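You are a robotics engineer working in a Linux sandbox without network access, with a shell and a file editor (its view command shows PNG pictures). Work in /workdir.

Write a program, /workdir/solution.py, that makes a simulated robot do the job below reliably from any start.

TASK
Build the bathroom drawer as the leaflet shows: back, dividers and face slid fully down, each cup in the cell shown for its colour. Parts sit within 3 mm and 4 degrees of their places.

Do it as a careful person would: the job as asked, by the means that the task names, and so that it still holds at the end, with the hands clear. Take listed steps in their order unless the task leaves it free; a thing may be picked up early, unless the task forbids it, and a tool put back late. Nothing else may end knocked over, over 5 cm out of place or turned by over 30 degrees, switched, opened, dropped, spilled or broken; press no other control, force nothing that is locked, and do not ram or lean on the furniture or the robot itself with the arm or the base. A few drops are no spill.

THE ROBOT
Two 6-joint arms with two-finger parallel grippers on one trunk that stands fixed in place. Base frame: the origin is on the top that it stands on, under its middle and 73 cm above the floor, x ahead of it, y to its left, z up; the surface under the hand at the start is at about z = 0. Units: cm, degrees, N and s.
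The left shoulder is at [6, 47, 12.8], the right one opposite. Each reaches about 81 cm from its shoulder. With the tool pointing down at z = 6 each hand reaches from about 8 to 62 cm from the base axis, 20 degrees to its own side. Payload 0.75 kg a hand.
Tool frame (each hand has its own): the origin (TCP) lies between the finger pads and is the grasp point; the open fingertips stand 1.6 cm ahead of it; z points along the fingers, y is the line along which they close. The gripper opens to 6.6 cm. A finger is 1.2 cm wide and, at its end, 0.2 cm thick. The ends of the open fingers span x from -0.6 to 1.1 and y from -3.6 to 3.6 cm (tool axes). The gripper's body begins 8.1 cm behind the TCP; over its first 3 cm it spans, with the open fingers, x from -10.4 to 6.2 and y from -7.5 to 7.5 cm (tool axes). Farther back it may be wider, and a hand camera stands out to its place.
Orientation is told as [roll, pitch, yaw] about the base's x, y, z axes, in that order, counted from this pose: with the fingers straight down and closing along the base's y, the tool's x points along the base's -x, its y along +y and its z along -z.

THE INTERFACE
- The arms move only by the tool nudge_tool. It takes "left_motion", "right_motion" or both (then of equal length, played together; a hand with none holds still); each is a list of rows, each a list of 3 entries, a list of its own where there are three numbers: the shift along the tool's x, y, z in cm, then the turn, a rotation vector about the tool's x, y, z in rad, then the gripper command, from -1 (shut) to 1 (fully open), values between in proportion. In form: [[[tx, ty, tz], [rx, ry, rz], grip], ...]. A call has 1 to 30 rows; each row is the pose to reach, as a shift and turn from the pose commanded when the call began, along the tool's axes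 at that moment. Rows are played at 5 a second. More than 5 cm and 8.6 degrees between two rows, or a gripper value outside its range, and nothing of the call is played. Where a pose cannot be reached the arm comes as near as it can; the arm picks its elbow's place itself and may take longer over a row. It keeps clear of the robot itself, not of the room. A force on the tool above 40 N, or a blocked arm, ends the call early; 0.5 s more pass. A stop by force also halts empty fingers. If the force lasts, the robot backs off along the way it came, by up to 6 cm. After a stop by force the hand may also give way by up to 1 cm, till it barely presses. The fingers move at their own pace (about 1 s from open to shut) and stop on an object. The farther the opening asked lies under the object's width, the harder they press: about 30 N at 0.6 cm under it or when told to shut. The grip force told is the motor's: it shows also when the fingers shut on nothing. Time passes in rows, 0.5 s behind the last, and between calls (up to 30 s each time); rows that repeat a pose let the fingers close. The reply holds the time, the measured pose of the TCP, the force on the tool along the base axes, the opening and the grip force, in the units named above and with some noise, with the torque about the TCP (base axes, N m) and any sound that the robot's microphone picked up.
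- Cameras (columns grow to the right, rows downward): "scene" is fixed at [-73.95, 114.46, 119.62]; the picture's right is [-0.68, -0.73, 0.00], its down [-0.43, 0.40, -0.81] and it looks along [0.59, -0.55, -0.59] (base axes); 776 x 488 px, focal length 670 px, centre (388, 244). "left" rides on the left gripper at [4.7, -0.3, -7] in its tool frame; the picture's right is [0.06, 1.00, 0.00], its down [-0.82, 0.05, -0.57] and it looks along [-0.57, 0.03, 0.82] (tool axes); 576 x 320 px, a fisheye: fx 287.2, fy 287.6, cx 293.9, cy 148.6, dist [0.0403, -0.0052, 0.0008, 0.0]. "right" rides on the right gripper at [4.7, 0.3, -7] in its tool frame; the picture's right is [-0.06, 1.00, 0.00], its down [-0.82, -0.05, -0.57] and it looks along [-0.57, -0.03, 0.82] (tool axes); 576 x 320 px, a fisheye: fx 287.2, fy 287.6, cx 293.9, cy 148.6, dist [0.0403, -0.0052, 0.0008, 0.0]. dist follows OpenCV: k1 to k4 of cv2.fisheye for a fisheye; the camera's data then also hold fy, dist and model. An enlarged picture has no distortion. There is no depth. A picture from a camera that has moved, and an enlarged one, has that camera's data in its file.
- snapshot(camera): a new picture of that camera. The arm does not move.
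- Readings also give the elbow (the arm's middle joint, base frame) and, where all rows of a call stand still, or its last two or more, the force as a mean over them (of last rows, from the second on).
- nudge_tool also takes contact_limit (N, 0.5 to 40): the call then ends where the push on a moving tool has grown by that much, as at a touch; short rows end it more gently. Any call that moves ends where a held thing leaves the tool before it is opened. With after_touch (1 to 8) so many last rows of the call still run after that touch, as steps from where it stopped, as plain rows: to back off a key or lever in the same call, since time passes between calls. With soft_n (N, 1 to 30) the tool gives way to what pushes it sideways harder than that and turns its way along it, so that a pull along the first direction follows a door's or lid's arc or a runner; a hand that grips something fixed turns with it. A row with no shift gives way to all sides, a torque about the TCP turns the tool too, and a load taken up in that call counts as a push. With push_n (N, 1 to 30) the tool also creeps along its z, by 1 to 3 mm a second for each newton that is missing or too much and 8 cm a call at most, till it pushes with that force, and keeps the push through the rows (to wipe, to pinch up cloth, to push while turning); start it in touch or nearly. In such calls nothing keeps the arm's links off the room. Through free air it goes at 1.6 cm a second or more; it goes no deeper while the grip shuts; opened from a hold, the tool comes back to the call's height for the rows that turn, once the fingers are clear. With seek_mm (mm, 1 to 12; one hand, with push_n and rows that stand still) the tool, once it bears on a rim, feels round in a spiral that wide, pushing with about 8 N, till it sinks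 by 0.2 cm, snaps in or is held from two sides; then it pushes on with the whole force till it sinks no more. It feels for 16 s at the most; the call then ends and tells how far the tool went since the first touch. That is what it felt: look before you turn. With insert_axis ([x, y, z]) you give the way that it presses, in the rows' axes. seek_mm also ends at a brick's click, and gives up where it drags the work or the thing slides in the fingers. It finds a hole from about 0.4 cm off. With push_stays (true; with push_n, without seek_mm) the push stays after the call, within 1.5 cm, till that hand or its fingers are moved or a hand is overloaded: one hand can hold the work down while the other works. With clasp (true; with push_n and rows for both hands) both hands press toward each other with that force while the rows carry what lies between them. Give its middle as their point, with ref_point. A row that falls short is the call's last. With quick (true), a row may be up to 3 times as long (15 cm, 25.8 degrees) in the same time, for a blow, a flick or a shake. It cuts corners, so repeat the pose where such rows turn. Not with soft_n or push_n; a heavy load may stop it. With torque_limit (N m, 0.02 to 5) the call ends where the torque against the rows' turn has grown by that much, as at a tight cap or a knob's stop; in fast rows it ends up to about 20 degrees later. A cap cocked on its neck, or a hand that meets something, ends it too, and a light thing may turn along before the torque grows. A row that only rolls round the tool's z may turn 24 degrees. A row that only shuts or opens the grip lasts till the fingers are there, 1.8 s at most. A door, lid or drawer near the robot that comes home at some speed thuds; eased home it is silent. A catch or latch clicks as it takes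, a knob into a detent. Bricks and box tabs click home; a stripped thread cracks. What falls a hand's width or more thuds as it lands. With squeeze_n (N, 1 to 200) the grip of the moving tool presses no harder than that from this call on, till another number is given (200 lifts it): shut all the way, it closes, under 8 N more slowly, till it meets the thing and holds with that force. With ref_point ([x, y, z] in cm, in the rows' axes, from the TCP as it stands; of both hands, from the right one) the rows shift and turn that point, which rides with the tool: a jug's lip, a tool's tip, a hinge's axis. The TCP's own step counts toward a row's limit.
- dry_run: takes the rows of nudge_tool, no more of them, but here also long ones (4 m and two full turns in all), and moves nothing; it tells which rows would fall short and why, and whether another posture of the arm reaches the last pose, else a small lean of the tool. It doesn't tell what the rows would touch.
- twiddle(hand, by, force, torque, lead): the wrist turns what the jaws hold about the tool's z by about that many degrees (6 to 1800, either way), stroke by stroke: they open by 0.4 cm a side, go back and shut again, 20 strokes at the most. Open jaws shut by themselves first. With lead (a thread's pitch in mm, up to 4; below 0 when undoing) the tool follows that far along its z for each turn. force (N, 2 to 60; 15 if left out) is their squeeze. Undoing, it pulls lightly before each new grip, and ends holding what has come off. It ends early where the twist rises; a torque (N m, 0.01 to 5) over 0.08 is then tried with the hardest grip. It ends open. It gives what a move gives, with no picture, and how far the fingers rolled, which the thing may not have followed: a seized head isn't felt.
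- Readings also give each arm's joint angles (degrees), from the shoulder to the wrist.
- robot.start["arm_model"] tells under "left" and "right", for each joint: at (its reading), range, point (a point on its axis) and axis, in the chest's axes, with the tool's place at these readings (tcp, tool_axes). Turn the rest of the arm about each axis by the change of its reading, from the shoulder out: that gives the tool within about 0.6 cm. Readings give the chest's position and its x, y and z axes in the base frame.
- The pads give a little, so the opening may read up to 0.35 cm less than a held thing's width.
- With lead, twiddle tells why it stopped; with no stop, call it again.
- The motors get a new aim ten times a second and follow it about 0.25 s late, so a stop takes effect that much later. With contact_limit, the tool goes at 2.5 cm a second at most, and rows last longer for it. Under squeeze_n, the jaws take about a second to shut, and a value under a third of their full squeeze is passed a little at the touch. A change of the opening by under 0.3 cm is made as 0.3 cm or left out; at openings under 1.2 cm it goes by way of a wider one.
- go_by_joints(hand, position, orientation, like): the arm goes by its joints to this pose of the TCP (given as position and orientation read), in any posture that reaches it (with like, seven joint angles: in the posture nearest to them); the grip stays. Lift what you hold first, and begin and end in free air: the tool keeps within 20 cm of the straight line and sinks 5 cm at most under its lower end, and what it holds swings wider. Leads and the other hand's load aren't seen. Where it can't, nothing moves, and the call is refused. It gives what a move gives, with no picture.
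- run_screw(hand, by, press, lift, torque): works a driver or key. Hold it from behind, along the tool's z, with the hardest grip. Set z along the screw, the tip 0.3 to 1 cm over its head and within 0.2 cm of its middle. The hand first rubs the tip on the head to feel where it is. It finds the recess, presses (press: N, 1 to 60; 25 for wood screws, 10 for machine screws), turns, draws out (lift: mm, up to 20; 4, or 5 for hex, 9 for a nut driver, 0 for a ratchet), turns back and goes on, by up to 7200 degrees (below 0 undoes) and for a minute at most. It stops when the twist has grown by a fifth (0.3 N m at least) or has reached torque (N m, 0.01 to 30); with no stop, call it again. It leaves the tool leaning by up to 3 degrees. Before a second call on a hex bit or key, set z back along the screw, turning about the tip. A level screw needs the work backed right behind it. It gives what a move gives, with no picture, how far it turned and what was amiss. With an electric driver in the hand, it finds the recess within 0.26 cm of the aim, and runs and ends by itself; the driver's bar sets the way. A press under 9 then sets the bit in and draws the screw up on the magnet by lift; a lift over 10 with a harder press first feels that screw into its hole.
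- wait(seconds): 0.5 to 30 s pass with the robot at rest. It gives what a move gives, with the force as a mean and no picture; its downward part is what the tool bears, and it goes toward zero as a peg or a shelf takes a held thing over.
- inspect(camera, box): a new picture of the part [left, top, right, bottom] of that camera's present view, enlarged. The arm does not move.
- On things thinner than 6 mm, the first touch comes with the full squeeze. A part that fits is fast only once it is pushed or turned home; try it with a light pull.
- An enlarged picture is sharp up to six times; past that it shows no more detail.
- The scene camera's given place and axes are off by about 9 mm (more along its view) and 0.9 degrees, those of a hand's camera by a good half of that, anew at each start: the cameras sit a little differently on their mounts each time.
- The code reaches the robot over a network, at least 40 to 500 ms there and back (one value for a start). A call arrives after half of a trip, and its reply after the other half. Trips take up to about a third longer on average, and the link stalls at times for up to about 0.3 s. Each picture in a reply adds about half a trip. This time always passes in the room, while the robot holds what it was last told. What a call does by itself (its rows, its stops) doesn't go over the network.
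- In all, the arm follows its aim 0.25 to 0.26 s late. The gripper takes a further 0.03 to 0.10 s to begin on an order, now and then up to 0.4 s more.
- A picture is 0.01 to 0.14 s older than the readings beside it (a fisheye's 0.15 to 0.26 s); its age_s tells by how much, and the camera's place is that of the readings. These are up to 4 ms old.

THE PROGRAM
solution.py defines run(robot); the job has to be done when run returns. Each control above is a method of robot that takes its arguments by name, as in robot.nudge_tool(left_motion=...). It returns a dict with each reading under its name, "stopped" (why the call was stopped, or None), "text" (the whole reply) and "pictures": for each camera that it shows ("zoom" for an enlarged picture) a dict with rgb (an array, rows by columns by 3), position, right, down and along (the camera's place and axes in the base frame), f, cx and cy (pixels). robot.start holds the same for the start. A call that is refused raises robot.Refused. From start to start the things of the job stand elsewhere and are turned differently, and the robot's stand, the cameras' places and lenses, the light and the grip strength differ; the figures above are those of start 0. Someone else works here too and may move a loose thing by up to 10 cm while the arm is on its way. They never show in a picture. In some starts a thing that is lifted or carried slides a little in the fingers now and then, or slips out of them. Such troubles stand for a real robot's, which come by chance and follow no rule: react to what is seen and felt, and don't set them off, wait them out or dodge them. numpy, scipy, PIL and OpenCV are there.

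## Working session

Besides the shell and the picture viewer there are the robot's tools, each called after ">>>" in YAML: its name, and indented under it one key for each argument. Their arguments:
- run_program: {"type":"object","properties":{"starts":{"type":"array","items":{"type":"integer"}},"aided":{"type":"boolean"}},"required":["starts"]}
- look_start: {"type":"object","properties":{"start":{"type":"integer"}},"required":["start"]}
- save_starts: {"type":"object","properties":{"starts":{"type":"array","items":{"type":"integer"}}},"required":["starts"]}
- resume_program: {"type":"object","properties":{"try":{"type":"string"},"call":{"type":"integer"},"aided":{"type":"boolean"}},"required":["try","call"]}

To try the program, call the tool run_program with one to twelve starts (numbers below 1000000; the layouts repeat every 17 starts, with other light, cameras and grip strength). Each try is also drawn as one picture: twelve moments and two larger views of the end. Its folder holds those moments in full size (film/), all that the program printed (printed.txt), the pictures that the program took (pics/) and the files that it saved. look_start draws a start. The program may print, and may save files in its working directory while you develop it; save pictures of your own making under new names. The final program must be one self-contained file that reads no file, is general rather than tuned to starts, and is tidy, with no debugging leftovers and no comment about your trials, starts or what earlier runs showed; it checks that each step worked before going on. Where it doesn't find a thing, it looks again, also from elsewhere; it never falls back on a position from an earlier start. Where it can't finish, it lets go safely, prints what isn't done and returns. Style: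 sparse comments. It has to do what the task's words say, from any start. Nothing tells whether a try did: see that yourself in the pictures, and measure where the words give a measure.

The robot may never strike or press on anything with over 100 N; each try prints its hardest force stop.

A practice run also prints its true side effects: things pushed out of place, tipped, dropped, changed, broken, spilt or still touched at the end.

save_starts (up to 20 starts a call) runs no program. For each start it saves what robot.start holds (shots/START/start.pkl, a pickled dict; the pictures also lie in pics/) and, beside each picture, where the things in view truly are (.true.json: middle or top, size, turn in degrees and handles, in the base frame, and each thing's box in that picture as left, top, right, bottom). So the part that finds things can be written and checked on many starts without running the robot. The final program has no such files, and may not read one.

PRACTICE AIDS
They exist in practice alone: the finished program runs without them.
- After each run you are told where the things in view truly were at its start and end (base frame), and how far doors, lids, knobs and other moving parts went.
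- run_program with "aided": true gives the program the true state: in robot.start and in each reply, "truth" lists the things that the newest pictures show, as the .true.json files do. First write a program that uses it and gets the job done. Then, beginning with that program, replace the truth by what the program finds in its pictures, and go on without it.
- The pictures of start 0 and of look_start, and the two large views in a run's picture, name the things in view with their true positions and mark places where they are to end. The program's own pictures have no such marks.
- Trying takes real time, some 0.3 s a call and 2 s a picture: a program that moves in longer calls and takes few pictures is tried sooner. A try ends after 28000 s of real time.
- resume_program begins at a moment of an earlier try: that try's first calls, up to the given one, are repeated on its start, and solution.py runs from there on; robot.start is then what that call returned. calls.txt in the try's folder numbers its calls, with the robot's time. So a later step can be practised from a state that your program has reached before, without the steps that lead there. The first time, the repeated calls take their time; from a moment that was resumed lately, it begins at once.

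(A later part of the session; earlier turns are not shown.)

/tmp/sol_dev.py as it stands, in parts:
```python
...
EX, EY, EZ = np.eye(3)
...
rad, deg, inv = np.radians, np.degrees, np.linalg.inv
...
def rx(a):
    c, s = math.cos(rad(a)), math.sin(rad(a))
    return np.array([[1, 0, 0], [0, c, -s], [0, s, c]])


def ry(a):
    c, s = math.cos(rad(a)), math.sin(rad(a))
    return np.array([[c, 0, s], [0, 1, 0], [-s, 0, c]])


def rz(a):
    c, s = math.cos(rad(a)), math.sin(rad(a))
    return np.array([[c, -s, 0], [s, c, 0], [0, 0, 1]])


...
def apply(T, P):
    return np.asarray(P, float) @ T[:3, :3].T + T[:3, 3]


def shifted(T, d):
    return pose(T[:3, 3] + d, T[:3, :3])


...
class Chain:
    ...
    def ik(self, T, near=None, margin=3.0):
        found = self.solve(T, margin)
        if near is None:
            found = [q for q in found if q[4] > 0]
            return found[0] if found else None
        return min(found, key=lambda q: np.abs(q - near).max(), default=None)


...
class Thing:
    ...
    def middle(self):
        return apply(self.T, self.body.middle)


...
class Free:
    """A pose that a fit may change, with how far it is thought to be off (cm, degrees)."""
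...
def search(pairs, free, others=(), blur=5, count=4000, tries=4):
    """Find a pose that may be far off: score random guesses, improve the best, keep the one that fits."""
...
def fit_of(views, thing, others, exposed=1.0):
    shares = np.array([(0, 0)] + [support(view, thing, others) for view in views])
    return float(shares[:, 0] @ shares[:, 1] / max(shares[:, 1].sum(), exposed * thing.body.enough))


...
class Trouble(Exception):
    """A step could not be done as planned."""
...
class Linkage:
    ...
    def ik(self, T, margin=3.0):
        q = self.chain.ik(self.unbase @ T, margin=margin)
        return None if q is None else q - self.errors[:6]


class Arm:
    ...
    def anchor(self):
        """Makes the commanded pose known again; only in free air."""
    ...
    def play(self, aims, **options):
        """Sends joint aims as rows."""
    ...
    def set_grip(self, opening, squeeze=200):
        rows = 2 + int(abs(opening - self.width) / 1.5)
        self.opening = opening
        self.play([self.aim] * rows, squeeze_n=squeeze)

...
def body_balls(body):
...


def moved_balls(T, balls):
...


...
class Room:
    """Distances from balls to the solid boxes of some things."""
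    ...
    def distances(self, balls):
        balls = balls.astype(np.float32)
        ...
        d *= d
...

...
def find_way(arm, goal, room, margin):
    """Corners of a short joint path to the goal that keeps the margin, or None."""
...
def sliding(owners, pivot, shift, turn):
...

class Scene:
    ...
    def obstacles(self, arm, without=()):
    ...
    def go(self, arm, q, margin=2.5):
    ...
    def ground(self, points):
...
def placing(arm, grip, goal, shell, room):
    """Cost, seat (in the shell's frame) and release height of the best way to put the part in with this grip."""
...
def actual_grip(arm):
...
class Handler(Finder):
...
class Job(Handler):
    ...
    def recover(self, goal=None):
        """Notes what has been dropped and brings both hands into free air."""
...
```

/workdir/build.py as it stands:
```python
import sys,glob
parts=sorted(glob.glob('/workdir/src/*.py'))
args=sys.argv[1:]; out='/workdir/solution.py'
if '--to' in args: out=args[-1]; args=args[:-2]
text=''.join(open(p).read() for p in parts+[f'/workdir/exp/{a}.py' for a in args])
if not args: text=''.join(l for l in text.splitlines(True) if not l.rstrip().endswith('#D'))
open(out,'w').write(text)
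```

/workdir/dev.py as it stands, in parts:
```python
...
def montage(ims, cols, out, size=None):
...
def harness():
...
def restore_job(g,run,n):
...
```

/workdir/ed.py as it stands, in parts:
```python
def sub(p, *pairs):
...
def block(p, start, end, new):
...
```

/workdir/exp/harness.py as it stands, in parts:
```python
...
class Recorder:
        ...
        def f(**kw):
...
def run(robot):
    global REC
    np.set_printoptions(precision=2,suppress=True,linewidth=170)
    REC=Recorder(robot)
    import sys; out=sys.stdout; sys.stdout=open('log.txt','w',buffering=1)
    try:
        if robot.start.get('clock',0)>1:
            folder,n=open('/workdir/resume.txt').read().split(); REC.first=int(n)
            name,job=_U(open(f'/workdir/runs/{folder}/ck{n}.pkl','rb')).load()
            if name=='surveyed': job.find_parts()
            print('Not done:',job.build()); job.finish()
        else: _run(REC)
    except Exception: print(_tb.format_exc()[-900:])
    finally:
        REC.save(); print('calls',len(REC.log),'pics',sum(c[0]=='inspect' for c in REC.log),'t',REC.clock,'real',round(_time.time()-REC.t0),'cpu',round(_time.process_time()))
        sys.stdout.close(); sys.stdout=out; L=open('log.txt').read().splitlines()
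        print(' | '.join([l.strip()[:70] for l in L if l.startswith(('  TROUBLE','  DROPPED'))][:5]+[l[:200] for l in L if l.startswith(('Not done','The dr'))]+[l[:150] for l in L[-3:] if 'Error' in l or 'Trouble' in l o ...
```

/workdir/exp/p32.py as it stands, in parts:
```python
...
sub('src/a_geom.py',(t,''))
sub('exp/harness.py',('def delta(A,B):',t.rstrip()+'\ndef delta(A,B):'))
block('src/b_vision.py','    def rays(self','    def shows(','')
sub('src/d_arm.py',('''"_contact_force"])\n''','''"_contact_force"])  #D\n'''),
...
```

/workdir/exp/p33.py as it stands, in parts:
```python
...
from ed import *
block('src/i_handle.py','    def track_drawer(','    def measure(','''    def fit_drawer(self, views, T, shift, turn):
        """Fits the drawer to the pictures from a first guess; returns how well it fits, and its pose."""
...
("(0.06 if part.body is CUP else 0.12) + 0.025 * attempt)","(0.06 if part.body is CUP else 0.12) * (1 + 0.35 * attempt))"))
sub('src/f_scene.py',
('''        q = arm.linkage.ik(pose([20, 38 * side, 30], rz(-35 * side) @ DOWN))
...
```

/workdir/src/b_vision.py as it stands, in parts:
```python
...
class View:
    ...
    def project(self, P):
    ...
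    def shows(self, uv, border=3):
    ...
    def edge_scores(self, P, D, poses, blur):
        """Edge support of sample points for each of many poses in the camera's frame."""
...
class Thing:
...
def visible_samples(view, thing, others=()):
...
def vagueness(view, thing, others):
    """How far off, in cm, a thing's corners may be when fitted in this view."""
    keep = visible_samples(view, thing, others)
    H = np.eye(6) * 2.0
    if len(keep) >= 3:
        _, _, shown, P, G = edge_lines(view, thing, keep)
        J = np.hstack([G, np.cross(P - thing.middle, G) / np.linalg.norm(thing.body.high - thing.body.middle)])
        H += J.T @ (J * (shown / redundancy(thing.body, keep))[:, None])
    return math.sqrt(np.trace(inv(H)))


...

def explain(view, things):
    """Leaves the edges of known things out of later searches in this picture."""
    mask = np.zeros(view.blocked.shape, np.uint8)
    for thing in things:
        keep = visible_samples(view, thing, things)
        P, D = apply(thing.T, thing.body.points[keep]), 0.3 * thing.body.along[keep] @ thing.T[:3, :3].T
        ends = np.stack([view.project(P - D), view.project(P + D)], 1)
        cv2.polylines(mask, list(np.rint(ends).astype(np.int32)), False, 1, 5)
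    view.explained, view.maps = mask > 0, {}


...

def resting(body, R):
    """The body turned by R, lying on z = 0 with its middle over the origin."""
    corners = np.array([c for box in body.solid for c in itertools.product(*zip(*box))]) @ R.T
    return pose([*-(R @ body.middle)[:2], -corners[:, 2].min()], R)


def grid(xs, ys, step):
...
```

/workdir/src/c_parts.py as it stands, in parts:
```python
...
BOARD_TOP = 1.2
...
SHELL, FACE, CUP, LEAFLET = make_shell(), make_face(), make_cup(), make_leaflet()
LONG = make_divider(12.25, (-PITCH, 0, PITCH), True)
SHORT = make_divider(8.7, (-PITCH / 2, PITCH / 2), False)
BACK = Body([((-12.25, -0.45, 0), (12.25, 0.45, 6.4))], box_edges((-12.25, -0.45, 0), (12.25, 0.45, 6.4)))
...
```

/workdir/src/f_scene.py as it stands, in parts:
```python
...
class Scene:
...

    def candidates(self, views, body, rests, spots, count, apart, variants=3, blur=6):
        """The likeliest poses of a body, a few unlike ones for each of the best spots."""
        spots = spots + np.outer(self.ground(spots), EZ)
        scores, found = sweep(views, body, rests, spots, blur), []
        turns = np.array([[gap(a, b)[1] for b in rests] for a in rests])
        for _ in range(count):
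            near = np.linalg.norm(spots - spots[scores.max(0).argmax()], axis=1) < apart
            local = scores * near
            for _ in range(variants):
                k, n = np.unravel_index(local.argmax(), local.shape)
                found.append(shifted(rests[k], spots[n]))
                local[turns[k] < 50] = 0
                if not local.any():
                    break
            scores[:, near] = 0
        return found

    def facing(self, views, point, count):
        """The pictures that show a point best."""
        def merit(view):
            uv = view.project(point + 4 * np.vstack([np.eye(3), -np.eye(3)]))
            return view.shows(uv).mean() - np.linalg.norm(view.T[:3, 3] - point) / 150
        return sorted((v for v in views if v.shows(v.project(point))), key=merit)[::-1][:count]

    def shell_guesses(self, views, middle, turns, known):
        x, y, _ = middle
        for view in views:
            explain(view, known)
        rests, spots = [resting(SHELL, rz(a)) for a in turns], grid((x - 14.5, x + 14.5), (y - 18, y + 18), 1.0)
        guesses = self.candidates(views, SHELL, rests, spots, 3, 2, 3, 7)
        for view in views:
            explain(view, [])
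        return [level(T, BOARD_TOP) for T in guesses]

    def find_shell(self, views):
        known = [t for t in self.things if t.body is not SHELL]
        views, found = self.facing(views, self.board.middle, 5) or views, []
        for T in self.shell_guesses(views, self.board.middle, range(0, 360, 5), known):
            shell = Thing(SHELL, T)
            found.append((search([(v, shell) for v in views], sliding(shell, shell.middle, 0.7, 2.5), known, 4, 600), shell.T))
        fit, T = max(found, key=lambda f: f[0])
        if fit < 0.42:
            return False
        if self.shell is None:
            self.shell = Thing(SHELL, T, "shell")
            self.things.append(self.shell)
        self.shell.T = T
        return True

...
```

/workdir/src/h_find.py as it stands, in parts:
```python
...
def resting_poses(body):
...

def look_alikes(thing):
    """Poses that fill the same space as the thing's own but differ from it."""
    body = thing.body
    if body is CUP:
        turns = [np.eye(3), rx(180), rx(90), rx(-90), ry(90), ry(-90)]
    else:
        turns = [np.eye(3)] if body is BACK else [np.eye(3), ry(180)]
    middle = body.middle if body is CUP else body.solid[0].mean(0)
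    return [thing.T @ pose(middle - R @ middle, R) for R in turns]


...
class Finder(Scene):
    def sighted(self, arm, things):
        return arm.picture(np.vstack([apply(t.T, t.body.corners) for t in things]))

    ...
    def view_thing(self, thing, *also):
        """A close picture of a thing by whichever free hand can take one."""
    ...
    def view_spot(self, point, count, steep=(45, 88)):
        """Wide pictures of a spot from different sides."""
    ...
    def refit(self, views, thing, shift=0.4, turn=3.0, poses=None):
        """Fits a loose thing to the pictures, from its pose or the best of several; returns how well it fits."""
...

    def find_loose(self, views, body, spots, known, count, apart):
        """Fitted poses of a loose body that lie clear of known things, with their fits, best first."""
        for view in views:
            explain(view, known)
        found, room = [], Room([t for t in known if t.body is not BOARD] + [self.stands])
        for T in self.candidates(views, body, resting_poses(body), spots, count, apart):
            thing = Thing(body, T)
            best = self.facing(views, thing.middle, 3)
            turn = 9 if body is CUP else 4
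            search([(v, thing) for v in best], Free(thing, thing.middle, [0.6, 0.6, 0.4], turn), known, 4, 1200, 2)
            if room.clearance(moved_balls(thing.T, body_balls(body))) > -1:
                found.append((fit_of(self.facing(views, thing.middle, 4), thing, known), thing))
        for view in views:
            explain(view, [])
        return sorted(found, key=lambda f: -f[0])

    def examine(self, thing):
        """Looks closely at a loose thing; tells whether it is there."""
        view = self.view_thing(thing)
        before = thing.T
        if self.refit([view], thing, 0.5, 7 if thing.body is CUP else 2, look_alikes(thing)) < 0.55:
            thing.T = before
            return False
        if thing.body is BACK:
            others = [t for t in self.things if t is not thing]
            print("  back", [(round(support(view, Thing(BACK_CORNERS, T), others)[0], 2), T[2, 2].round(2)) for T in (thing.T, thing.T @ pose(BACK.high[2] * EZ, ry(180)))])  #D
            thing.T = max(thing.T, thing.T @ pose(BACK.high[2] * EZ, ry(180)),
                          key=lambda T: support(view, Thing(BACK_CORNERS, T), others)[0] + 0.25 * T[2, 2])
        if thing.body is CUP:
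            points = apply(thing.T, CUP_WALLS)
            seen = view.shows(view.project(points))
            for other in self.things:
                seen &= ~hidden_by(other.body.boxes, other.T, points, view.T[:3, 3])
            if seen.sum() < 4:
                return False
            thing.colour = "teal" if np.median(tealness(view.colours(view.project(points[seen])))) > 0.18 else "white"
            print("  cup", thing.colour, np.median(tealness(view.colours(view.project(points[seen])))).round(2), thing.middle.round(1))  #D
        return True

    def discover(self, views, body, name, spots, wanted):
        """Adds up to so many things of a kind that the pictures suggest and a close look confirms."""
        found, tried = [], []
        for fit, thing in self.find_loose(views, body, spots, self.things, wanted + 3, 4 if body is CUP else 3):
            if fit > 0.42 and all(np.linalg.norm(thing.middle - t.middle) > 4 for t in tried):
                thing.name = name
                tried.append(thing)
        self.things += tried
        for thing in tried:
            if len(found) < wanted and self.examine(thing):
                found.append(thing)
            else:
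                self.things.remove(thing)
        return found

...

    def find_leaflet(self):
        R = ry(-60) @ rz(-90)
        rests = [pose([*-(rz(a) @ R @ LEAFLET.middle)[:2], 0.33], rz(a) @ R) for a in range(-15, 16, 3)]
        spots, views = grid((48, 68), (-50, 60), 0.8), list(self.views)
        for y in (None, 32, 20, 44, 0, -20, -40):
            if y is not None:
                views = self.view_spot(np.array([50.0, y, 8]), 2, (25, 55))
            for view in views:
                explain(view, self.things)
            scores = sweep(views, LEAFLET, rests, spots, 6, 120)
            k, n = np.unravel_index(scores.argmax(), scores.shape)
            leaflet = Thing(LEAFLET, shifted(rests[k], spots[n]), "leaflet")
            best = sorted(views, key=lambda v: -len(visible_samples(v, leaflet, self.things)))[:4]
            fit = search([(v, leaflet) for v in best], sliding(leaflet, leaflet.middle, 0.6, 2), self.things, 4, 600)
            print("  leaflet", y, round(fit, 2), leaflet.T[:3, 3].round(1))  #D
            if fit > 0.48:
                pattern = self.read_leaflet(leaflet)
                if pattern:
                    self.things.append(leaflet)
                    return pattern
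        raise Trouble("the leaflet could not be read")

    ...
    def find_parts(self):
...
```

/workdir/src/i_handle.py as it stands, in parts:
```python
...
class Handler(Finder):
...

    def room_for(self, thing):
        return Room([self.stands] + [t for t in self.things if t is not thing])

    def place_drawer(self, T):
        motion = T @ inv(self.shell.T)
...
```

```bash
cd /workdir && grep -v "settle" runs/029_start82/log.txt | cut -c1-190 | head -70; echo ----; sed -n 12,47p runs/025_start82/log.txt | grep -v settle | cut -c1-190
```

```text
== call 83 t=0 back
back 0.3 [('right', [-0.0, 0.0, 5.6], 12)] 
  #1 measure 0.36 0.35 0.41 (+0.15) 0.80 shell [0.2 -0.0 -0.0mm 0.0 -0.0 -0.1d] slid [1.3 0.3 5.7mm 0.2 -2.0 -0.1d] at [-1.0 2.0 82.8mm 0.1 -2.0 0.2d]
  TROUBLE the back does not show in the hand
== call 90 t=271.4 again
  DROPPED back [24.45  6.88 13.84]
  #2 seated 0.41 2.48 [0.5 -1.2 24.5mm -1.1 -0.1 0.1d]
  #3 seated 0.42 1.56 [-0.7 -1.7 13.0mm -1.4 1.2 -0.5d]
  #4 refit back 0.35
  #5 refit back 0.33
  #6 refit back 0.08
  #7 refit back 0.44
  #8 refit back 0.60
  back [(0.35, np.float64(-0.22)), (0.0, np.float64(0.22))]
  #9 refit back 0.59
  back [(0.53, np.float64(-0.27)), (0.06, np.float64(0.27))]
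back 10.6 [('right', [-10.8, -1.2, 3.2], 90), ('left', [0.0, 0.0, 5.5], 0)] 
  #10 refit back 0.37
  gripped 0.0 6.4 [-0.8 -0.0 0.5mm 0.0 -0.1 -0.1d] [ 0.3 -0.1 -0.9]
  TROUBLE the back is not in the fingers
== call 149 t=472.0 again
  #11 refit back 0.36
  #12 refit back 0.35
  #13 refit back 0.40
  #14 refit back 0.43
  #15 refit back 0.41
  #16 refit back 0.37
  #17 refit back 0.43
  #18 refit back 0.33
  #19 refit back 0.56
  back [(0.39, np.float64(-1.0)), (0.4, np.float64(1.0))]
  #20 refit back 0.52
  #21 refit back 0.53
  #22 refit back 0.31
  #23 refit back 0.35
  #24 refit back 0.48
  #25 refit back 0.27
  #26 refit back 0.62
  back [(0.46, np.float64(1.0)), (0.44, np.float64(-1.0))]
  #27 refit back 0.54
  #28 refit back 0.70
  back [(0.49, np.float64(-0.15)), (0.1, np.float64(0.15))]
  #29 refit back 0.72
  back [(0.3, np.float64(-0.19)), (0.23, np.float64(0.19))]
  TROUBLE no way was found to bring the back to its place
== call 260 t=796.5 again
  #30 refit back 0.48
  #31 refit back 0.32
  #32 refit back 0.66
  back [(0.11, np.float64(0.39)), (0.36, np.float64(-0.39))]
  #33 refit back 0.45
  #34 refit back 0.64
  back [(0.15, np.float64(-0.01)), (0.37, np.float64(0.01))]
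  #35 refit back 0.67
  back [(0.43, np.float64(0.02)), (0.4, np.float64(-0.02))]
  TROUBLE no way was found to bring the back to its place
== call 294 t=892.5 again
  #36 refit back 0.82
  back [(0.37, np.float64(0.0)), (0.22, np.float64(-0.0))]
  TROUBLE no way was found to bring the back to its place
== call 298 t=900.1 again
  #37 refit back 0.96
  back [(0.69, np.float64(0.02)), (0.09, np.float64(-0.02))]
  TROUBLE no way was found to bring the back to its place
== call 302 t=909.0 again
  #38 refit back 0.93
  back [(0.58, np.float64(-0.16)), (0.0, np.float64(0.16))]
  TROUBLE no way was found to bring the back to its place
== call 306 t=917.9 again
  #39 refit back 0.75
----
== call 67 t=207.7 back
  #6 refit back 0.90
back 0.8 [('right', [0.0, 0.0, 5.5], 12)] 
  #7 refit back 0.97
  gripped 0.82 0.9 [0.4 0.2 -1.1mm -0.1 -0.1 0.0d] [-1.2 -0.9 -0.1]
  STOP 82 nudge_tool stopped in row 15 (right hand): the held thing left the tool; the commanded pose is now the measured one
  TROUBLE the right arm was stopped: stopped in row 15 (right hand): the held thing left the tool; the commanded pose is now the measured one
== call 83 t=258.4 again
  DROPPED back [ 31.51 -24.51  14.3 ]
  #8 refit back 0.84
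  #9 refit back 0.89
back 5.8 [('right', [-2.0, 0.0, 0.9], 180), ('left', [2.0, 0.0, 5.5], 0)] 
  #10 refit back 0.94
  gripped 0.82 0.9 [0.3 0.4 -1.0mm -0.1 -0.1 -0.1d] [ 1.8  2.2 -0.6]
  #11 measure 0.72 0.67 0.92 (+0.05) 0.70 shell [0.0 0.0 0.0mm -0.0 -0.0 0.0d] slid [-0.2 0.2 0.8mm 0.4 -0.1 0.2d]
  gripped 0.82 0.9 [0.2 -0.4 -0.0mm 0.2 0.1 -0.1d] [ 1.  -1.2  0.4]
  #12 measure 0.69 0.70 0.66 (+0.05) 0.75 shell [0.3 0.1 -0.0mm 0.0 -0.0 0.0d] slid [-2.2 -0.4 0.9mm -0.1 -0.1 -0.1d] at [1.4 1.5 84.7mm 0.4 -0.9 -0.0d]
  #13 measure 0.66 0.67 0.64 (+0.05) 0.75 shell [-0.1 0.0 -0.0mm 0.0 -0.0 0.0d] slid [-0.0 -0.4 0.2mm -0.1 0.2 0.0d] at [1.8 -0.1 67.5mm -0.2 -0.3 -0.0d]
  #14 measure 0.65 0.64 0.65 (+0.05) 0.73 shell [0.3 -0.1 -0.0mm 0.0 0.0 0.0d] slid [-0.2 -0.1 -0.1mm 0.0 0.1 -0.1d] at [-0.1 0.1 56.4mm 0.0 -0.2 -0.1d]
  GATE 6.4 0 5.6 5.69 [-0.2  0.2 -2.6]
  #15 measure 0.61 0.59 0.65 (+0.05) 0.74 shell [-0.2 -0.0 -0.0mm 0.0 -0.0 -0.0d] slid [-0.0 0.2 0.2mm 0.2 0.2 -0.2d] at [0.7 0.1 50.4mm 0.2 -0.3 -0.1d]
  GATE 5.8 0 4.97 5.11 [-0.8  1.7 -1.7]
  #16 measure 0.64 0.67 0.55 (+0.05) 0.74 shell [-0.4 -0.1 -0.0mm 0.0 -0.0 0.0d] slid [-0.6 -0.4 -1.7mm 0.0 0.0 -0.0d] at [-0.1 0.8 3.6mm -0.1 0.1 -0.0d]
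  DOWN 0 0 0.34 0.37 [-0.1  0.2 -0.7]
  #17 seated 0.69 0.16 [-0.2 -0.4 -0.0mm 0.2 -0.8 0.5d]
== call 161 t=455.2 long divider
```

View /workdir/runs/029_start82/film.png

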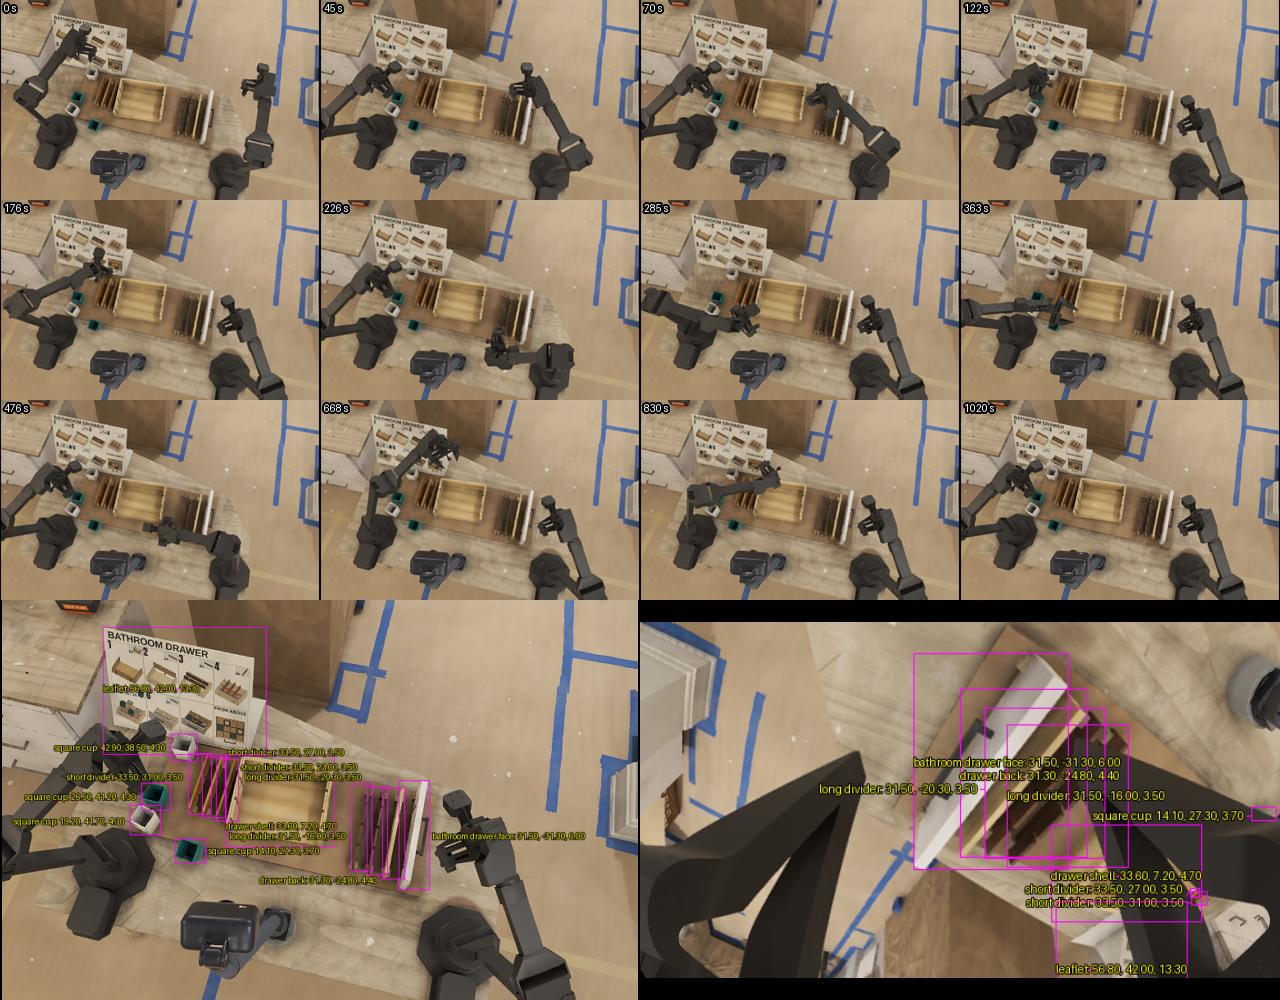

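```bash
cd /workdir && python - <<'EOF'
from dev import *
ims=[cv2.imread(f'runs/029_start82/d/{k:03d}.jpg') for k in (8,9,19,26,28,32,36,37,38)]
montage(ims,3,'/tmp/m.png',(420,420))
EOF
grep -v "settle" runs/029_start82/log.txt | cut -c1-190 | tail -22
```

```text
== call 310 t=928.3 again
  #40 refit back 0.75
  back [(0.21, np.float64(-0.28)), (0.03, np.float64(0.28))]
  TROUBLE no way was found to bring the back to its place
== call 314 t=935.7 again
  #41 refit back 0.86
  back [(0.66, np.float64(-0.19)), (0.06, np.float64(0.19))]
  TROUBLE no way was found to bring the back to its place
== call 318 t=944.0 again
  #42 refit back 0.71
  back [(0.01, np.float64(-0.33)), (0.01, np.float64(0.33))]
  TROUBLE no way was found to bring the back to its place
== call 322 t=954.0 again
  #43 refit back 0.08
  #44 refit back 0.56
  back [(0.49, np.float64(-0.36)), (0.18, np.float64(0.36))]
  #45 refit back 0.63
  back [(0.56, np.float64(-0.36)), (0.22, np.float64(0.36))]
  TROUBLE no way was found to bring the back to its place
== call 340 t=1013.6 again
Not done: back (no way was found to bring the back to its place)
calls 259 pics 68 t 1020.1 real 753 cpu 212
```

View /tmp/m.png

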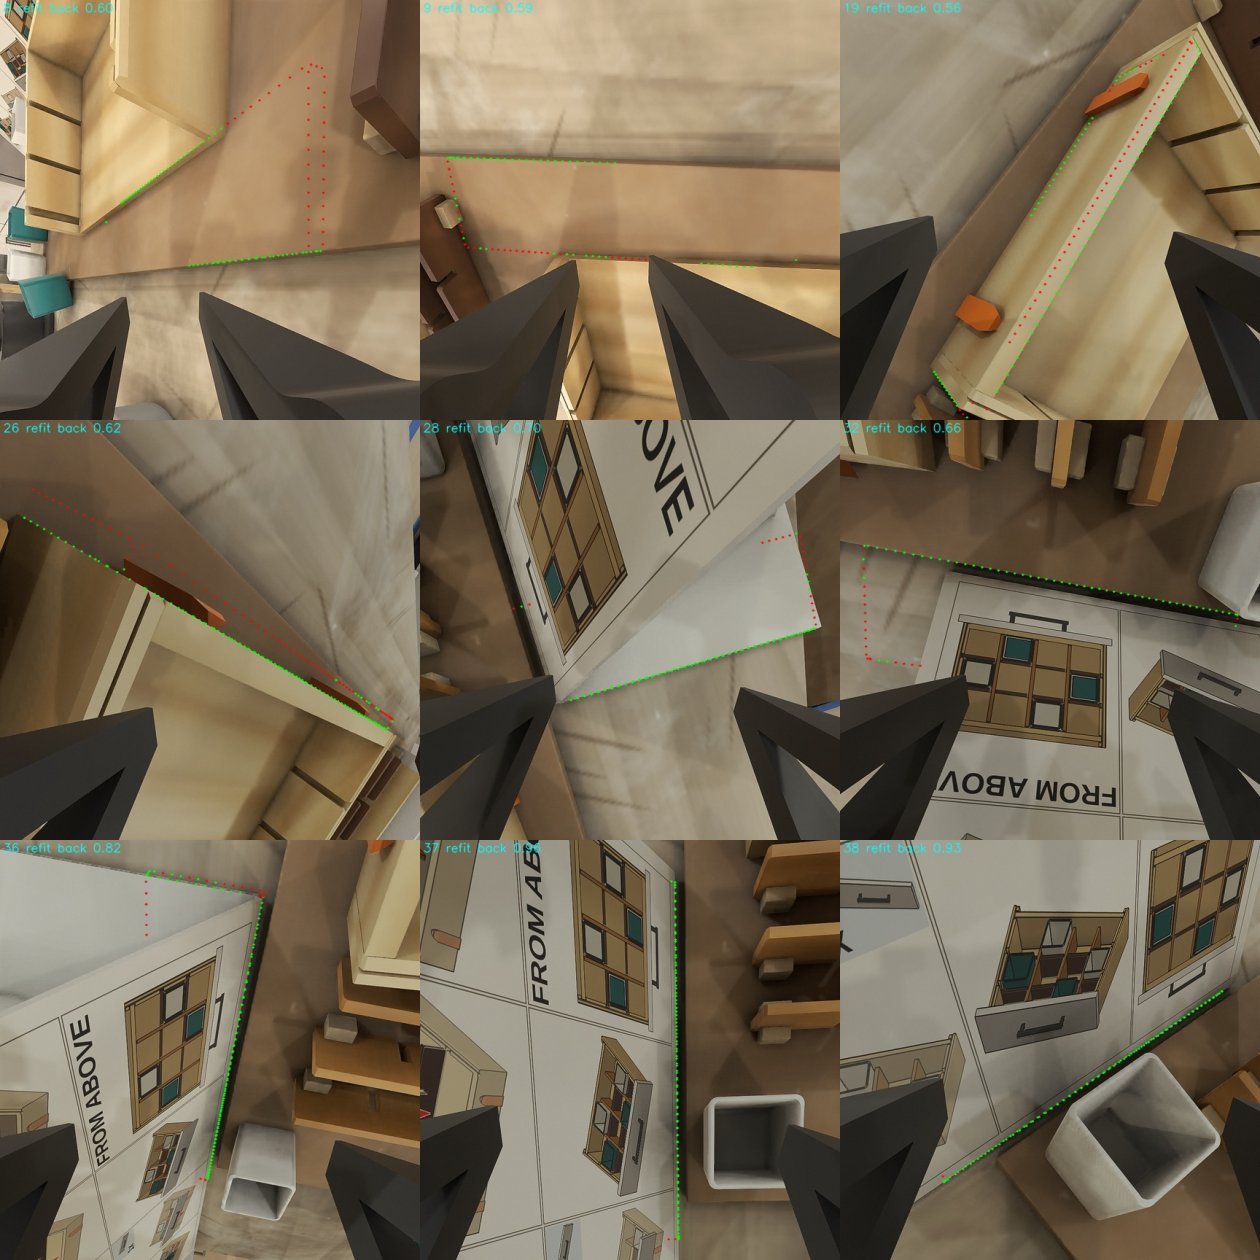

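```bash
cd /workdir && cp -r src /tmp/src_028 && cp -r src /workdir/src_028_backup && cat > /tmp/e.py <<'EOF'
import sys; sys.path.insert(0,'/workdir')
from ed import *
block('src/b_vision.py','def explain(view, things):','def resting(body, R):','''@contextlib.contextmanager
def explained(views, things):
    """Leaves the edges of known things out of what counts as evidence in these pictures."""
    for view in views:
        mask = np.zeros(view.blocked.shape, np.uint8)
        for thing in things:
            keep = visible_samples(view, thing, things)
            P, D = apply(thing.T, thing.body.points[keep]), 0.3 * thing.body.along[keep] @ thing.T[:3, :3].T
            ends = np.stack([view.project(P - D), view.project(P + D)], 1)
            cv2.polylines(mask, list(np.rint(ends).astype(np.int32)), False, 1, 5)
        view.explained, view.maps = mask > 0, {}
    yield
    for view in views:
        view.explained, view.maps = np.zeros_like(view.blocked), {}


def sweep(views, body, poses, blur=6, samples=70):
    """Edge evidence for a body in a table of poses with a row for each turn and a column for each spot."""
    total, weight = np.zeros((2, *poses.shape[:2]))
    middles = poses[..., :3, :3] @ body.middle + poses[..., :3, 3]
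    tiles = np.unique(np.floor(middles[0, :, :2] / 14), axis=0, return_inverse=True)[1].ravel()
    for k, view in itertools.product(range(len(poses)), views):
        seen = view.shows(view.project(middles[k]), 15)
        for tile in np.unique(tiles[seen]):
            here = np.flatnonzero(seen & (tiles == tile))
            central = here[np.linalg.norm(middles[k, here] - middles[k, here].mean(0), axis=1).argmin()]
            keep = visible_samples(view, Thing(body, poses[k, central]))
            if len(keep) >= 20:
                keep = keep[np.linspace(0, len(keep) - 1, samples).astype(int)]
                total[k, here] += view.edge_scores(body.points[keep], body.along[keep], inv(view.T) @ poses[k, here], blur)
                weight[k, here] += 1
    return total / (weight + 0.4)


def pose_table(rests, spots):
    poses = np.tile(np.array(rests)[:, None], (1, len(spots), 1, 1))
    poses[..., :3, 3] += spots
    return poses


def likeliest(views, body, poses, count, apart, blur=6):
    """The best poses in a table, three unlike ones for each of the best spots."""
    scores, found = sweep(views, body, poses, blur), []
    spots = (poses[0, :, :3, :3] @ body.middle + poses[0, :, :3, 3])[:, :2]
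    for _ in range(count):
        near = np.flatnonzero(np.linalg.norm(spots - spots[scores.max(0).argmax()], axis=1) < apart)
        local, scores[:, near] = scores[:, near], 0
        for _ in range(3):
            k, n = np.unravel_index(local.argmax(), local.shape)
            found.append(poses[k, near[n]].copy())
            cosines = ((poses[:, near, :3, :3] * found[-1][:3, :3]).sum((2, 3)) - 1) / 2
            local[cosines > math.cos(rad(50))] = 0
            if not local.any():
                break
    return found


''')
sub('src/b_vision.py',
('''    keep = visible_samples(view, thing, others)
    if len(keep) < 3:
        return 0.0, 0
''','''    keep = visible_samples(view, thing, others)
    u, v = view.project(apply(thing.T, thing.body.points[keep])).round().astype(int).T
    keep = keep[~view.explained[v, u]]
    if len(keep) < 3:
        return 0.0, 0
'''))
block('src/f_scene.py','    def candidates(self','    def facing(self','')
block('src/f_scene.py','    def shell_guesses(self','    def find_shell(self','''    def shell_guesses(self, views, middle, turns, known):
        x, y, _ = middle
        spots = grid((x - 14.5, x + 14.5), (y - 18, y + 18), 1.0) + BOARD_TOP * EZ
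        with explained(views, known):
            return likeliest(views, SHELL, pose_table([resting(SHELL, rz(a)) for a in turns], spots), 3, 2, 7)

''')
EOF
python /tmp/e.py; cat ed.py; grep -n "explain\|candidates\|sweep(" src/*.py
```

```text
def sub(p, *pairs):
    p='/workdir/'+p; s=open(p).read()
    for a,b in pairs:
        assert s.count(a)==1,(p,a,s.count(a))
        s=s.replace(a,b)
    open(p,'w').write(s)
def block(p, start, end, new):
    p='/workdir/'+p; s=open(p).read(); a=s.index(start); b=s.index(end,a) if end else len(s)
    open(p,'w').write(s[:a]+new+s[b:])
src/b_vision.py:64:        self.explained, self.maps, self.others = self.blocked.copy(), {}, []
src/b_vision.py:89:            strength[self.blocked | self.explained] = 0
src/b_vision.py:244:    keep = keep[~view.explained[v, u]]
src/b_vision.py:309:def explained(views, things):
src/b_vision.py:318:        view.explained, view.maps = mask > 0, {}
src/b_vision.py:321:        view.explained, view.maps = np.zeros_like(view.blocked), {}
src/b_vision.py:324:def sweep(views, body, poses, blur=6, samples=70):
src/b_vision.py:350:    scores, found = sweep(views, body, poses, blur), []
src/f_scene.py:152:        with explained(views, known):
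src/h_find.py:109:            explain(view, known)
src/h_find.py:111:        for T in self.candidates(views, body, resting_poses(body), spots, count, apart):
src/h_find.py:119:            explain(view, [])
src/h_find.py:183:                explain(view, self.things)
src/h_find.py:184:            scores = sweep(views, LEAFLET, rests, spots, 6, 120)
```

```bash
cd /workdir && cat > /tmp/e.py <<'EOF'
import sys; sys.path.insert(0,'/workdir')
from ed import *
sub('src/h_find.py',
('''def look_alikes(thing):''','''def tumbled_turns(body):
    """Groups of turns; of each group a dropped body takes the one in which it lies lowest."""
    if body is CUP:
        return [np.array([rz(a) @ ry(b) @ rz(c)]) for a in range(0, 360, 20) for b in range(0, 181, 20) for c in range(0, 80, 22)]
    return [np.array([rz(a) @ ry(b) @ rx(c) for b in range(-36, 37, 4)])
            for a in range(0, 360 if body is FACE else 180, 6) for c in range(0, 180 if body is BACK else 360, 18)]


def heaped_poses(body, spots, things, cell=0.3):
    """A table of the poses in which a dropped body may lie or lean on other things."""
    origin = spots[:, :2].min(0) - 20
    relief = np.zeros(((np.ptp(spots[:, :2], axis=0) + 40) / cell).astype(int), np.float32)
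    boxes = [apply(t.T, list(itertools.product(*zip(*box)))) for t in things for box in t.body.solid]
    for corners in sorted(boxes, key=lambda c: c[:, 2].max()):
        outline = np.rint((corners[:, :2] - origin) / cell).astype(np.int32)
        cv2.fillConvexPoly(relief, cv2.convexHull(outline[:, ::-1].copy()), float(corners[:, 2].max()))

    def index(xy):
        return np.rint(xy / cell).astype(int) @ (relief.shape[1], 1)

    balls, groups = body_balls(body), tumbled_turns(body)
    table = pose_table([np.eye(4)] * len(groups), spots * (1, 1, 0))
    for row, turns in zip(table, groups):
        offsets = (balls[:, :3] - body.middle) @ turns.transpose(0, 2, 1)
        under = relief.take(index(offsets[..., :2])[..., None] + index(spots[:, :2] - origin))
        heights = (under + (0.8 * balls[:, 3] - offsets[..., 2])[..., None].astype(np.float32)).max(1)
        row[:, :3, :3] = turns[heights.argmin(0)]
        row[:, :3, 3] += np.outer(heights.min(0), EZ) - row[:, :3, :3] @ body.middle
    return table


def look_alikes(thing):'''))
block('src/h_find.py','    def find_loose(self','        if thing.body is BACK:','''    def buried(self, thing):
        """Whether a pose puts a good part of a thing inside others."""
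        points = moved_balls(shifted(thing.T, 0.3 * EZ), body_balls(thing.body)) * (1, 1, 1, 0)
        return np.mean(self.room_for(thing).distances(points) == 0) > 0.15

    def find_loose(self, views, body, spots, count, heaped):
        """Fitted poses of a loose body with their fits, best first."""
        tables = [pose_table(resting_poses(body), spots + np.outer(self.ground(spots), EZ))]
        tables += [heaped_poses(body, spots, self.things)] if heaped else []
        found = []
        with explained(views, self.things):
            for T in [T for table in tables for T in likeliest(views, body, table, count, 4 if body is CUP else 3)]:
                thing = Thing(body, T)
                free = Free(thing, thing.middle, 0.55, 9 if body is CUP else [7, 4, 4], T[:3, :3])
                search([(v, thing) for v in self.facing(views, thing.middle, 3)], free, self.things, 4, 1500, 2)
                found.append((fit_of(self.facing(views, thing.middle, 4), thing, self.things), thing))
        return sorted(found, key=lambda f: -f[0])

    def examine(self, thing):
        """Looks closely at a loose thing; tells whether it is there."""
        view, before, others = self.view_thing(thing), thing.T, [t for t in self.things if t is not thing]
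        self.refit([view], thing, 0.5, 7 if thing.body is CUP else 2, look_alikes(thing))
        with explained([view], others):
            fit = fit_of([view], thing, others)
        print("  own", round(fit, 2), self.buried(thing), thing.middle.round(1), thing.T[2, :3].round(2))  #D
        if fit < 0.52 or self.buried(thing):
            thing.T = before
            return False
''')
sub('src/h_find.py',
('''            others = [t for t in self.things if t is not thing]
            print("  back"''','''            print("  back"'''),
('''    def sighted(self, arm, things):''','''    def room_for(self, thing):
        return Room([self.stands] + [t for t in self.things if t is not thing])

    def sighted(self, arm, things):'''))
sub('src/i_handle.py',('''    def room_for(self, thing):
        return Room([self.stands] + [t for t in self.things if t is not thing])

''',''))
block('src/h_find.py','    def discover(self','    def find_leaflet(self','''    def discover(self, suggested, name, wanted):
        """Adds up to so many of the things that wide pictures suggest, where a close look confirms them."""
        found, tried = [], []
        for fit, thing in suggested:
            if fit > 0.42 and not self.buried(thing) and all(np.linalg.norm(thing.middle - t.middle) > 4 for t in tried):
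                print("  maybe", round(fit, 2), thing.middle.round(1), thing.T[2, :3].round(2))  #D
                thing.name = name
                tried.append(thing)
                self.things.append(thing)
        for thing in tried:
            if len(found) < wanted and self.examine(thing):
                found.append(thing)
            else:
                self.things.remove(thing)
        return found

    def seek(self, body, name, near, wanted=1, views=()):
        """Looks for things of a kind, first round a spot and then all over the top."""
        step, found = 0.8 if body is CUP else 1.2, []
        further = sorted(([x, y, 2] for x in (20, 36) for y in range(-44, 45, 22)), key=lambda p: np.linalg.norm(p - near))
        for k, spot in enumerate([near, near] + further):
            old = k == 0 and views
            reach = 30 if old and body is CUP else 16
            spots = grid((max(spot[0] - reach, 3), min(spot[0] + reach, 52)), (spot[1] - reach, spot[1] + reach), step)
            pictures = self.facing(views, near, 7 if body is CUP else 4) if old else self.view_spot(np.array(spot, float), 3)
            print("  seek", name, np.round(spot, 1), len(pictures))  #D
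            if pictures:
                found += self.discover(self.find_loose(pictures, body, spots, wanted + 3, not old), name, wanted - len(found))
            if len(found) == wanted:
                break
        return found

''')
block('src/h_find.py','''        spots, views = grid((48, 68)''','''            print("  leaflet"''','''        table, views = pose_table(rests, grid((48, 68), (-50, 60), 0.8)), self.views
        for y in (None, 32, 20, 44, 0, -20, -40):
            if y is not None:
                views = self.view_spot(np.array([50.0, y, 8]), 2, (25, 55))
            with explained(views, self.things):
                scores = sweep(views, LEAFLET, table, 6, 120)
                leaflet = Thing(LEAFLET, table[np.unravel_index(scores.argmax(), scores.shape)].copy(), "leaflet")
                best = sorted(views, key=lambda v: -len(visible_samples(v, leaflet, self.things)))[:4]
                fit = search([(v, leaflet) for v in best], sliding(leaflet, leaflet.middle, 0.6, 2), self.things, 4, 600)
''')
sub('exp/harness.py',("""            if name=='surveyed': job.find_parts()
""","""            if name=='surveyed': job.find_parts()
            if name=='again': job.recover()
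"""))
EOF
python /tmp/e.py && python build.py harness && python -c "import solution" && grep -n "== call" runs/028_start95/log.txt | head -3
cat > exp/t24.py <<'EOF'
# offline: replays recorded wide views through the new find_loose
import sys,re,os; sys.path.insert(0,'/workdir')
from dev import *
g=harness(); g['dbg']=lambda *a: None
globals().update({k:v for k,v in g.items() if k not in ('__name__',)})
for run in sys.argv[1:]:
    L=open(f'/workdir/runs/{run}/log.txt').read(); n=int(re.search(r'== call (\d+) t=\S+ surveyed',L).group(1)); m=int(re.search(r'== call (\d+) t=\S+ back',L).group(1))
    job=restore_job(g,run,n); later=restore_job(g,run,m); t0=time.time()
    job.read_leaflet=lambda l: {1:1}
    job.find_leaflet(); t1=time.time()
    near=apply(job.board.T,[-5,26,3]); spots=grid((max(near[0]-30,3),min(near[0]+30,52)),(near[1]-30,near[1]+30),0.8)
    F=job.find_loose(job.facing(job.views,near,7),CUP,spots,7,False); cups=[t for t in later.things if t.body is CUP]
    tried=[]
    for fit,t in F:
        if fit>0.3 and not job.buried(t) and all(np.linalg.norm(t.middle-u.middle)>4 for _,u in tried): tried.append((fit,t))
    print(run,[f"{f:.2f}/{min(np.linalg.norm(t.middle-c.middle) for c in cups):.1f}" for f,t in tried],[job.buried(t) for t in later.things if t.body in (BACK,LONG,SHORT,FACE,CUP)].count(True),round(t1-t0),round(time.time()-t1))
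EOF
(python exp/t24.py $(ls runs | grep 028_ | head -6) > /tmp/a.txt &  python exp/t24.py $(ls runs | grep 028_ | tail -6) > /tmp/b.txt; wait); cat /tmp/a.txt /tmp/b.txt; grep -h "leaflet None" runs/028_*/log.txt
```

```text
1:== call 49 t=159.2 surveyed
12:== call 64 t=234.5 back
21:== call 82 t=274.6 again
  leaflet None 0.7 [47.9 37.2  0.3]
028_start100 ['0.81/0.2', '0.79/0.2', '0.77/6.8', '0.74/0.1', '0.62/7.1', '0.61/10.2'] 7 5 15
  leaflet None 0.62 [47.8 32.1  0.3]
028_start101 ['0.91/0.0', '0.87/0.0', '0.86/0.1', '0.63/0.2', '0.33/4.7'] 6 6 17
  leaflet None 0.67 [47.1 41.7  0.3]
028_start85 ['0.95/0.0', '0.84/0.1', '0.83/0.1', '0.76/0.1', '0.36/5.5'] 6 4 15
  leaflet None 0.18 [57.1 27.2  0.3]
  leaflet None 0.19 [51.7 22.6  0.3]
  leaflet None 0.69 [47.9 37.2  0.3]
  leaflet None 0.62 [47.8 32.1  0.3]
  leaflet None 0.67 [47.1 41.7  0.3]
  leaflet None 0.18 [57.1 27.2  0.3]
  leaflet None 0.54 [48.  31.6  0.3]
  leaflet None 0.6 [47.3 42.7  0.3]
  leaflet None 0.2 [51.7 22.6  0.3]
  leaflet None 0.71 [47.6 42.   0.3]
  leaflet None 0.67 [46.6 42.5  0.3]
  leaflet None 0.17 [ 55.2 -28.3   0.3]
  leaflet None 0.71 [47.3 41.9  0.3]
  leaflet None 0.66 [46.7 42.4  0.3]Traceback (most recent call last):
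  File "/workdir/exp/t24.py", line 10, in <module>
    job.find_leaflet(); t1=time.time()
    ~~~~~~~~~~~~~~~~^^
  File "/tmp/sol_dev.py", line 1838, in find_leaflet
    views = self.view_spot(np.array([50.0, y, 8]), 2, (25, 55))
  File "/tmp/sol_dev.py", line 1738, in view_spot
    if not self.go_to_best(arm, options):
           ~~~~~~~~~~~~~~~^^^^^^^^^^^^^^
  File "/tmp/sol_dev.py", line 1693, in go_to_best
    self.go(arm, q, 2.5)
    ~~~~~~~^^^^^^^^^^^^^
  File "/tmp/sol_dev.py", line 1181, in go
    arm.travel(way)
    ~~~~~~~~~~^^^^^
  File "/tmp/sol_dev.py", line 899, in travel
    self.follow(path)
    ~~~~~~~~~~~^^^^^^
  File "/tmp/sol_dev.py", line 840, in follow
    self.play(aims, **options)
    ~~~~~~~~~^^^^^^^^^^^^^^^^^
  File "/tmp/sol_dev.py", line 822, in play
    reply = self.call("nudge_tool", **{self.side + "_motion": rows}, **options)
  File "/tmp/sol_dev.py", line 749, in call
    reply = getattr(self.robot, control)(**arguments)
            ~~~~~~~^^^^^^^^^^^^^^^^^^^^^
AttributeError: 'R' object has no attribute 'nudge_tool'
Traceback (most recent call last):
  File "/workdir/exp/t24.py", line 10, in <module>
    job.find_leaflet(); t1=time.time()
    ~~~~~~~~~~~~~~~~^^
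  File "/tmp/sol_dev.py", line 1838, in find_leaflet
    views = self.view_spot(np.array([50.0, y, 8]), 2, (25, 55))
  File "/tmp/sol_dev.py", line 1738, in view_spot
    if not self.go_to_best(arm, options):
           ~~~~~~~~~~~~~~~^^^^^^^^^^^^^^
  File "/tmp/sol_dev.py", line 1693, in go_to_best
    self.go(arm, q, 2.5)
    ~~~~~~~^^^^^^^^^^^^^
  File "/tmp/sol_dev.py", line 1181, in go
    arm.travel(way)
    ~~~~~~~~~~^^^^^
  File "/tmp/sol_dev.py", line 899, in travel
    self.follow(path)
    ~~~~~~~~~~~^^^^^^
  File "/tmp/sol_dev.py", line 840, in follow
    self.play(aims, **options)
    ~~~~~~~~~^^^^^^^^^^^^^^^^^
  File "/tmp/sol_dev.py", line 822, in play
    reply = self.call("nudge_tool", **{self.side + "_motion": rows}, **options)
  File "/tmp/sol_dev.py", line 749, in call
    reply = getattr(self.robot, control)(**arguments)
            ~~~~~~~^^^^^^^^^^^^^^^^^^^^^
AttributeError: 'R' object has no attribute 'nudge_tool'
```

```bash
cd /workdir && sed -i 's/    job.find_leaflet(); t1=time.time()/    job.things+=[t for t in later.things if t.body is LEAFLET]; t1=time.time()/; s/\[job.buried(t) for t in later.things/[later.buried(t) for t in later.things/' exp/t24.py && (python exp/t24.py $(ls runs | grep 028_ | head -6) > /tmp/a.txt &  python exp/t24.py $(ls runs | grep 028_ | tail -6) > /tmp/b.txt; wait); cat /tmp/a.txt /tmp/b.txt; sed -n 1,16p runs/028_start100/log.txt | cut -c1-150
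```

```text
028_start100 ['0.81/0.2', '0.78/0.2', '0.77/6.8', '0.74/0.1', '0.62/7.1', '0.61/10.2'] 0 0 13
028_start101 ['0.91/0.0', '0.87/0.0', '0.86/0.1', '0.63/0.2', '0.33/4.7'] 0 0 16
028_start85 ['0.95/0.0', '0.84/0.1', '0.83/0.1', '0.76/0.1', '0.36/5.5'] 0 0 16
028_start86 ['0.90/0.1', '0.82/0.3', '0.80/0.1', '0.65/0.1'] 0 0 14
028_start88 ['0.85/0.1', '0.85/0.1', '0.75/0.1', '0.75/0.0', '0.42/4.7', '0.36/4.7'] 0 0 16
028_start90 ['0.87/0.1', '0.80/0.1', '0.76/0.2', '0.56/0.2', '0.41/16.3', '0.38/4.0'] 0 0 16
028_start91 ['0.87/0.1', '0.85/0.1', '0.73/0.0', '0.67/0.1', '0.42/5.2', '0.41/6.1'] 0 0 15
028_start95 ['0.95/0.1', '0.78/0.1', '0.76/0.2', '0.69/0.1', '0.53/19.8'] 0 0 14
028_start96 ['0.97/0.1', '0.83/0.2', '0.81/0.1', '0.76/0.2', '0.40/6.7'] 0 0 16
028_start97 ['0.91/0.1', '0.87/0.1', '0.83/0.1', '0.79/0.1', '0.46/5.6', '0.30/4.7'] 0 0 16
028_start98 ['0.97/0.0', '0.91/0.0', '0.78/0.1', '0.75/0.1', '0.42/16.1', '0.40/5.0'] 0 0 16
028_start99 ['0.88/0.0', '0.78/0.1', '0.74/0.1', '0.74/0.2'] 0 0 16
== call 51 t=161.0 surveyed
  leaflet None 0.69 [47.9 37.2  0.3]
  #1 leaflet 0.69 [ 0.44  0.43 -0.13 -0.14 -0.37 -0.37 -0.38 -0.38 -0.38 -0.38 -0.38 -0.39]
  #2 refit cup 0.96 0.53 0.47 0.55 0.51 0.63
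  cup white -0.09 [41.2 34.8  4.4]
  #3 refit cup 0.90 0.55 0.49 0.43 0.54 0.59
  cup teal 0.68 [18.  20.3  4.2]
  #4 refit cup 0.91 0.41 0.44 0.57 0.50 0.46
  cup teal 0.69 [22.6 37.6  4.2]
  #5 refit cup 0.10 0.20 0.29 0.15 0.27 0.19
  #6 refit cup 0.16 0.18 0.18 0.17 0.21 0.20
  #7 refit cup 0.92 0.61 0.36 0.43 0.46 0.61
  cup white -0.12 [31.2 38.7  4.3]
== call 79 t=258.4 back
  #8 refit back 0.94
back 1.9 [('right', [2.0, 0.0, 5.5], 12)] 
```

```bash
cd /workdir && cat > exp/drop.py <<'EOF'

_put_in=Handler.put_in; _DROPPED=set(); _DROP_P={BACK:0.5,LONG:0.35,SHORT:0.35,CUP:0.3,FACE:0.5}
def put_in(self,arm,goal):
    rng=np.random.default_rng(int(abs(self.left.linkage.errors[0]*1e5))+int(abs(sum(goal.key)*1000+goal.key[0]*77))+len(goal.name))
    if goal.key not in _DROPPED and rng.random()<_DROP_P[goal.body]:
        _DROPPED.add(goal.key)
        cost,seat,release=placing(arm,actual_grip(arm),goal,self.shell,self.room_for(arm.held))
        if cost<math.inf:
            q=arm.linkage.ik(self.shell.T@shifted(seat,goal.hover)@inv(arm.in_hand),0.5)
            if not arm.anchored: arm.anchor()
            way=[arm.q]+find_way(arm,q,Room(self.obstacles(arm)),2.5)
            path=np.vstack([np.linspace(a,b,max(2,int(np.abs(a-b).max()))) for a,b in zip(way,way[1:])])
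            u=rng.uniform(0.15,1); self.go(arm,path[int(u*(len(path)-1))],2)
            print('  FORCED DROP',goal.name,round(u,2),arm.held.middle)
            arm.opening=arm.width+1.2 if arm.width<5 else 6.6
            try: arm.play([arm.aim]*3)
            except Trouble: pass
            arm.set_grip(0)
            raise Trouble('forced drop')
    return _put_in(self,arm,goal)
Handler.put_in=put_in
EOF
python build.py harness drop
```

```text
(no output)
```

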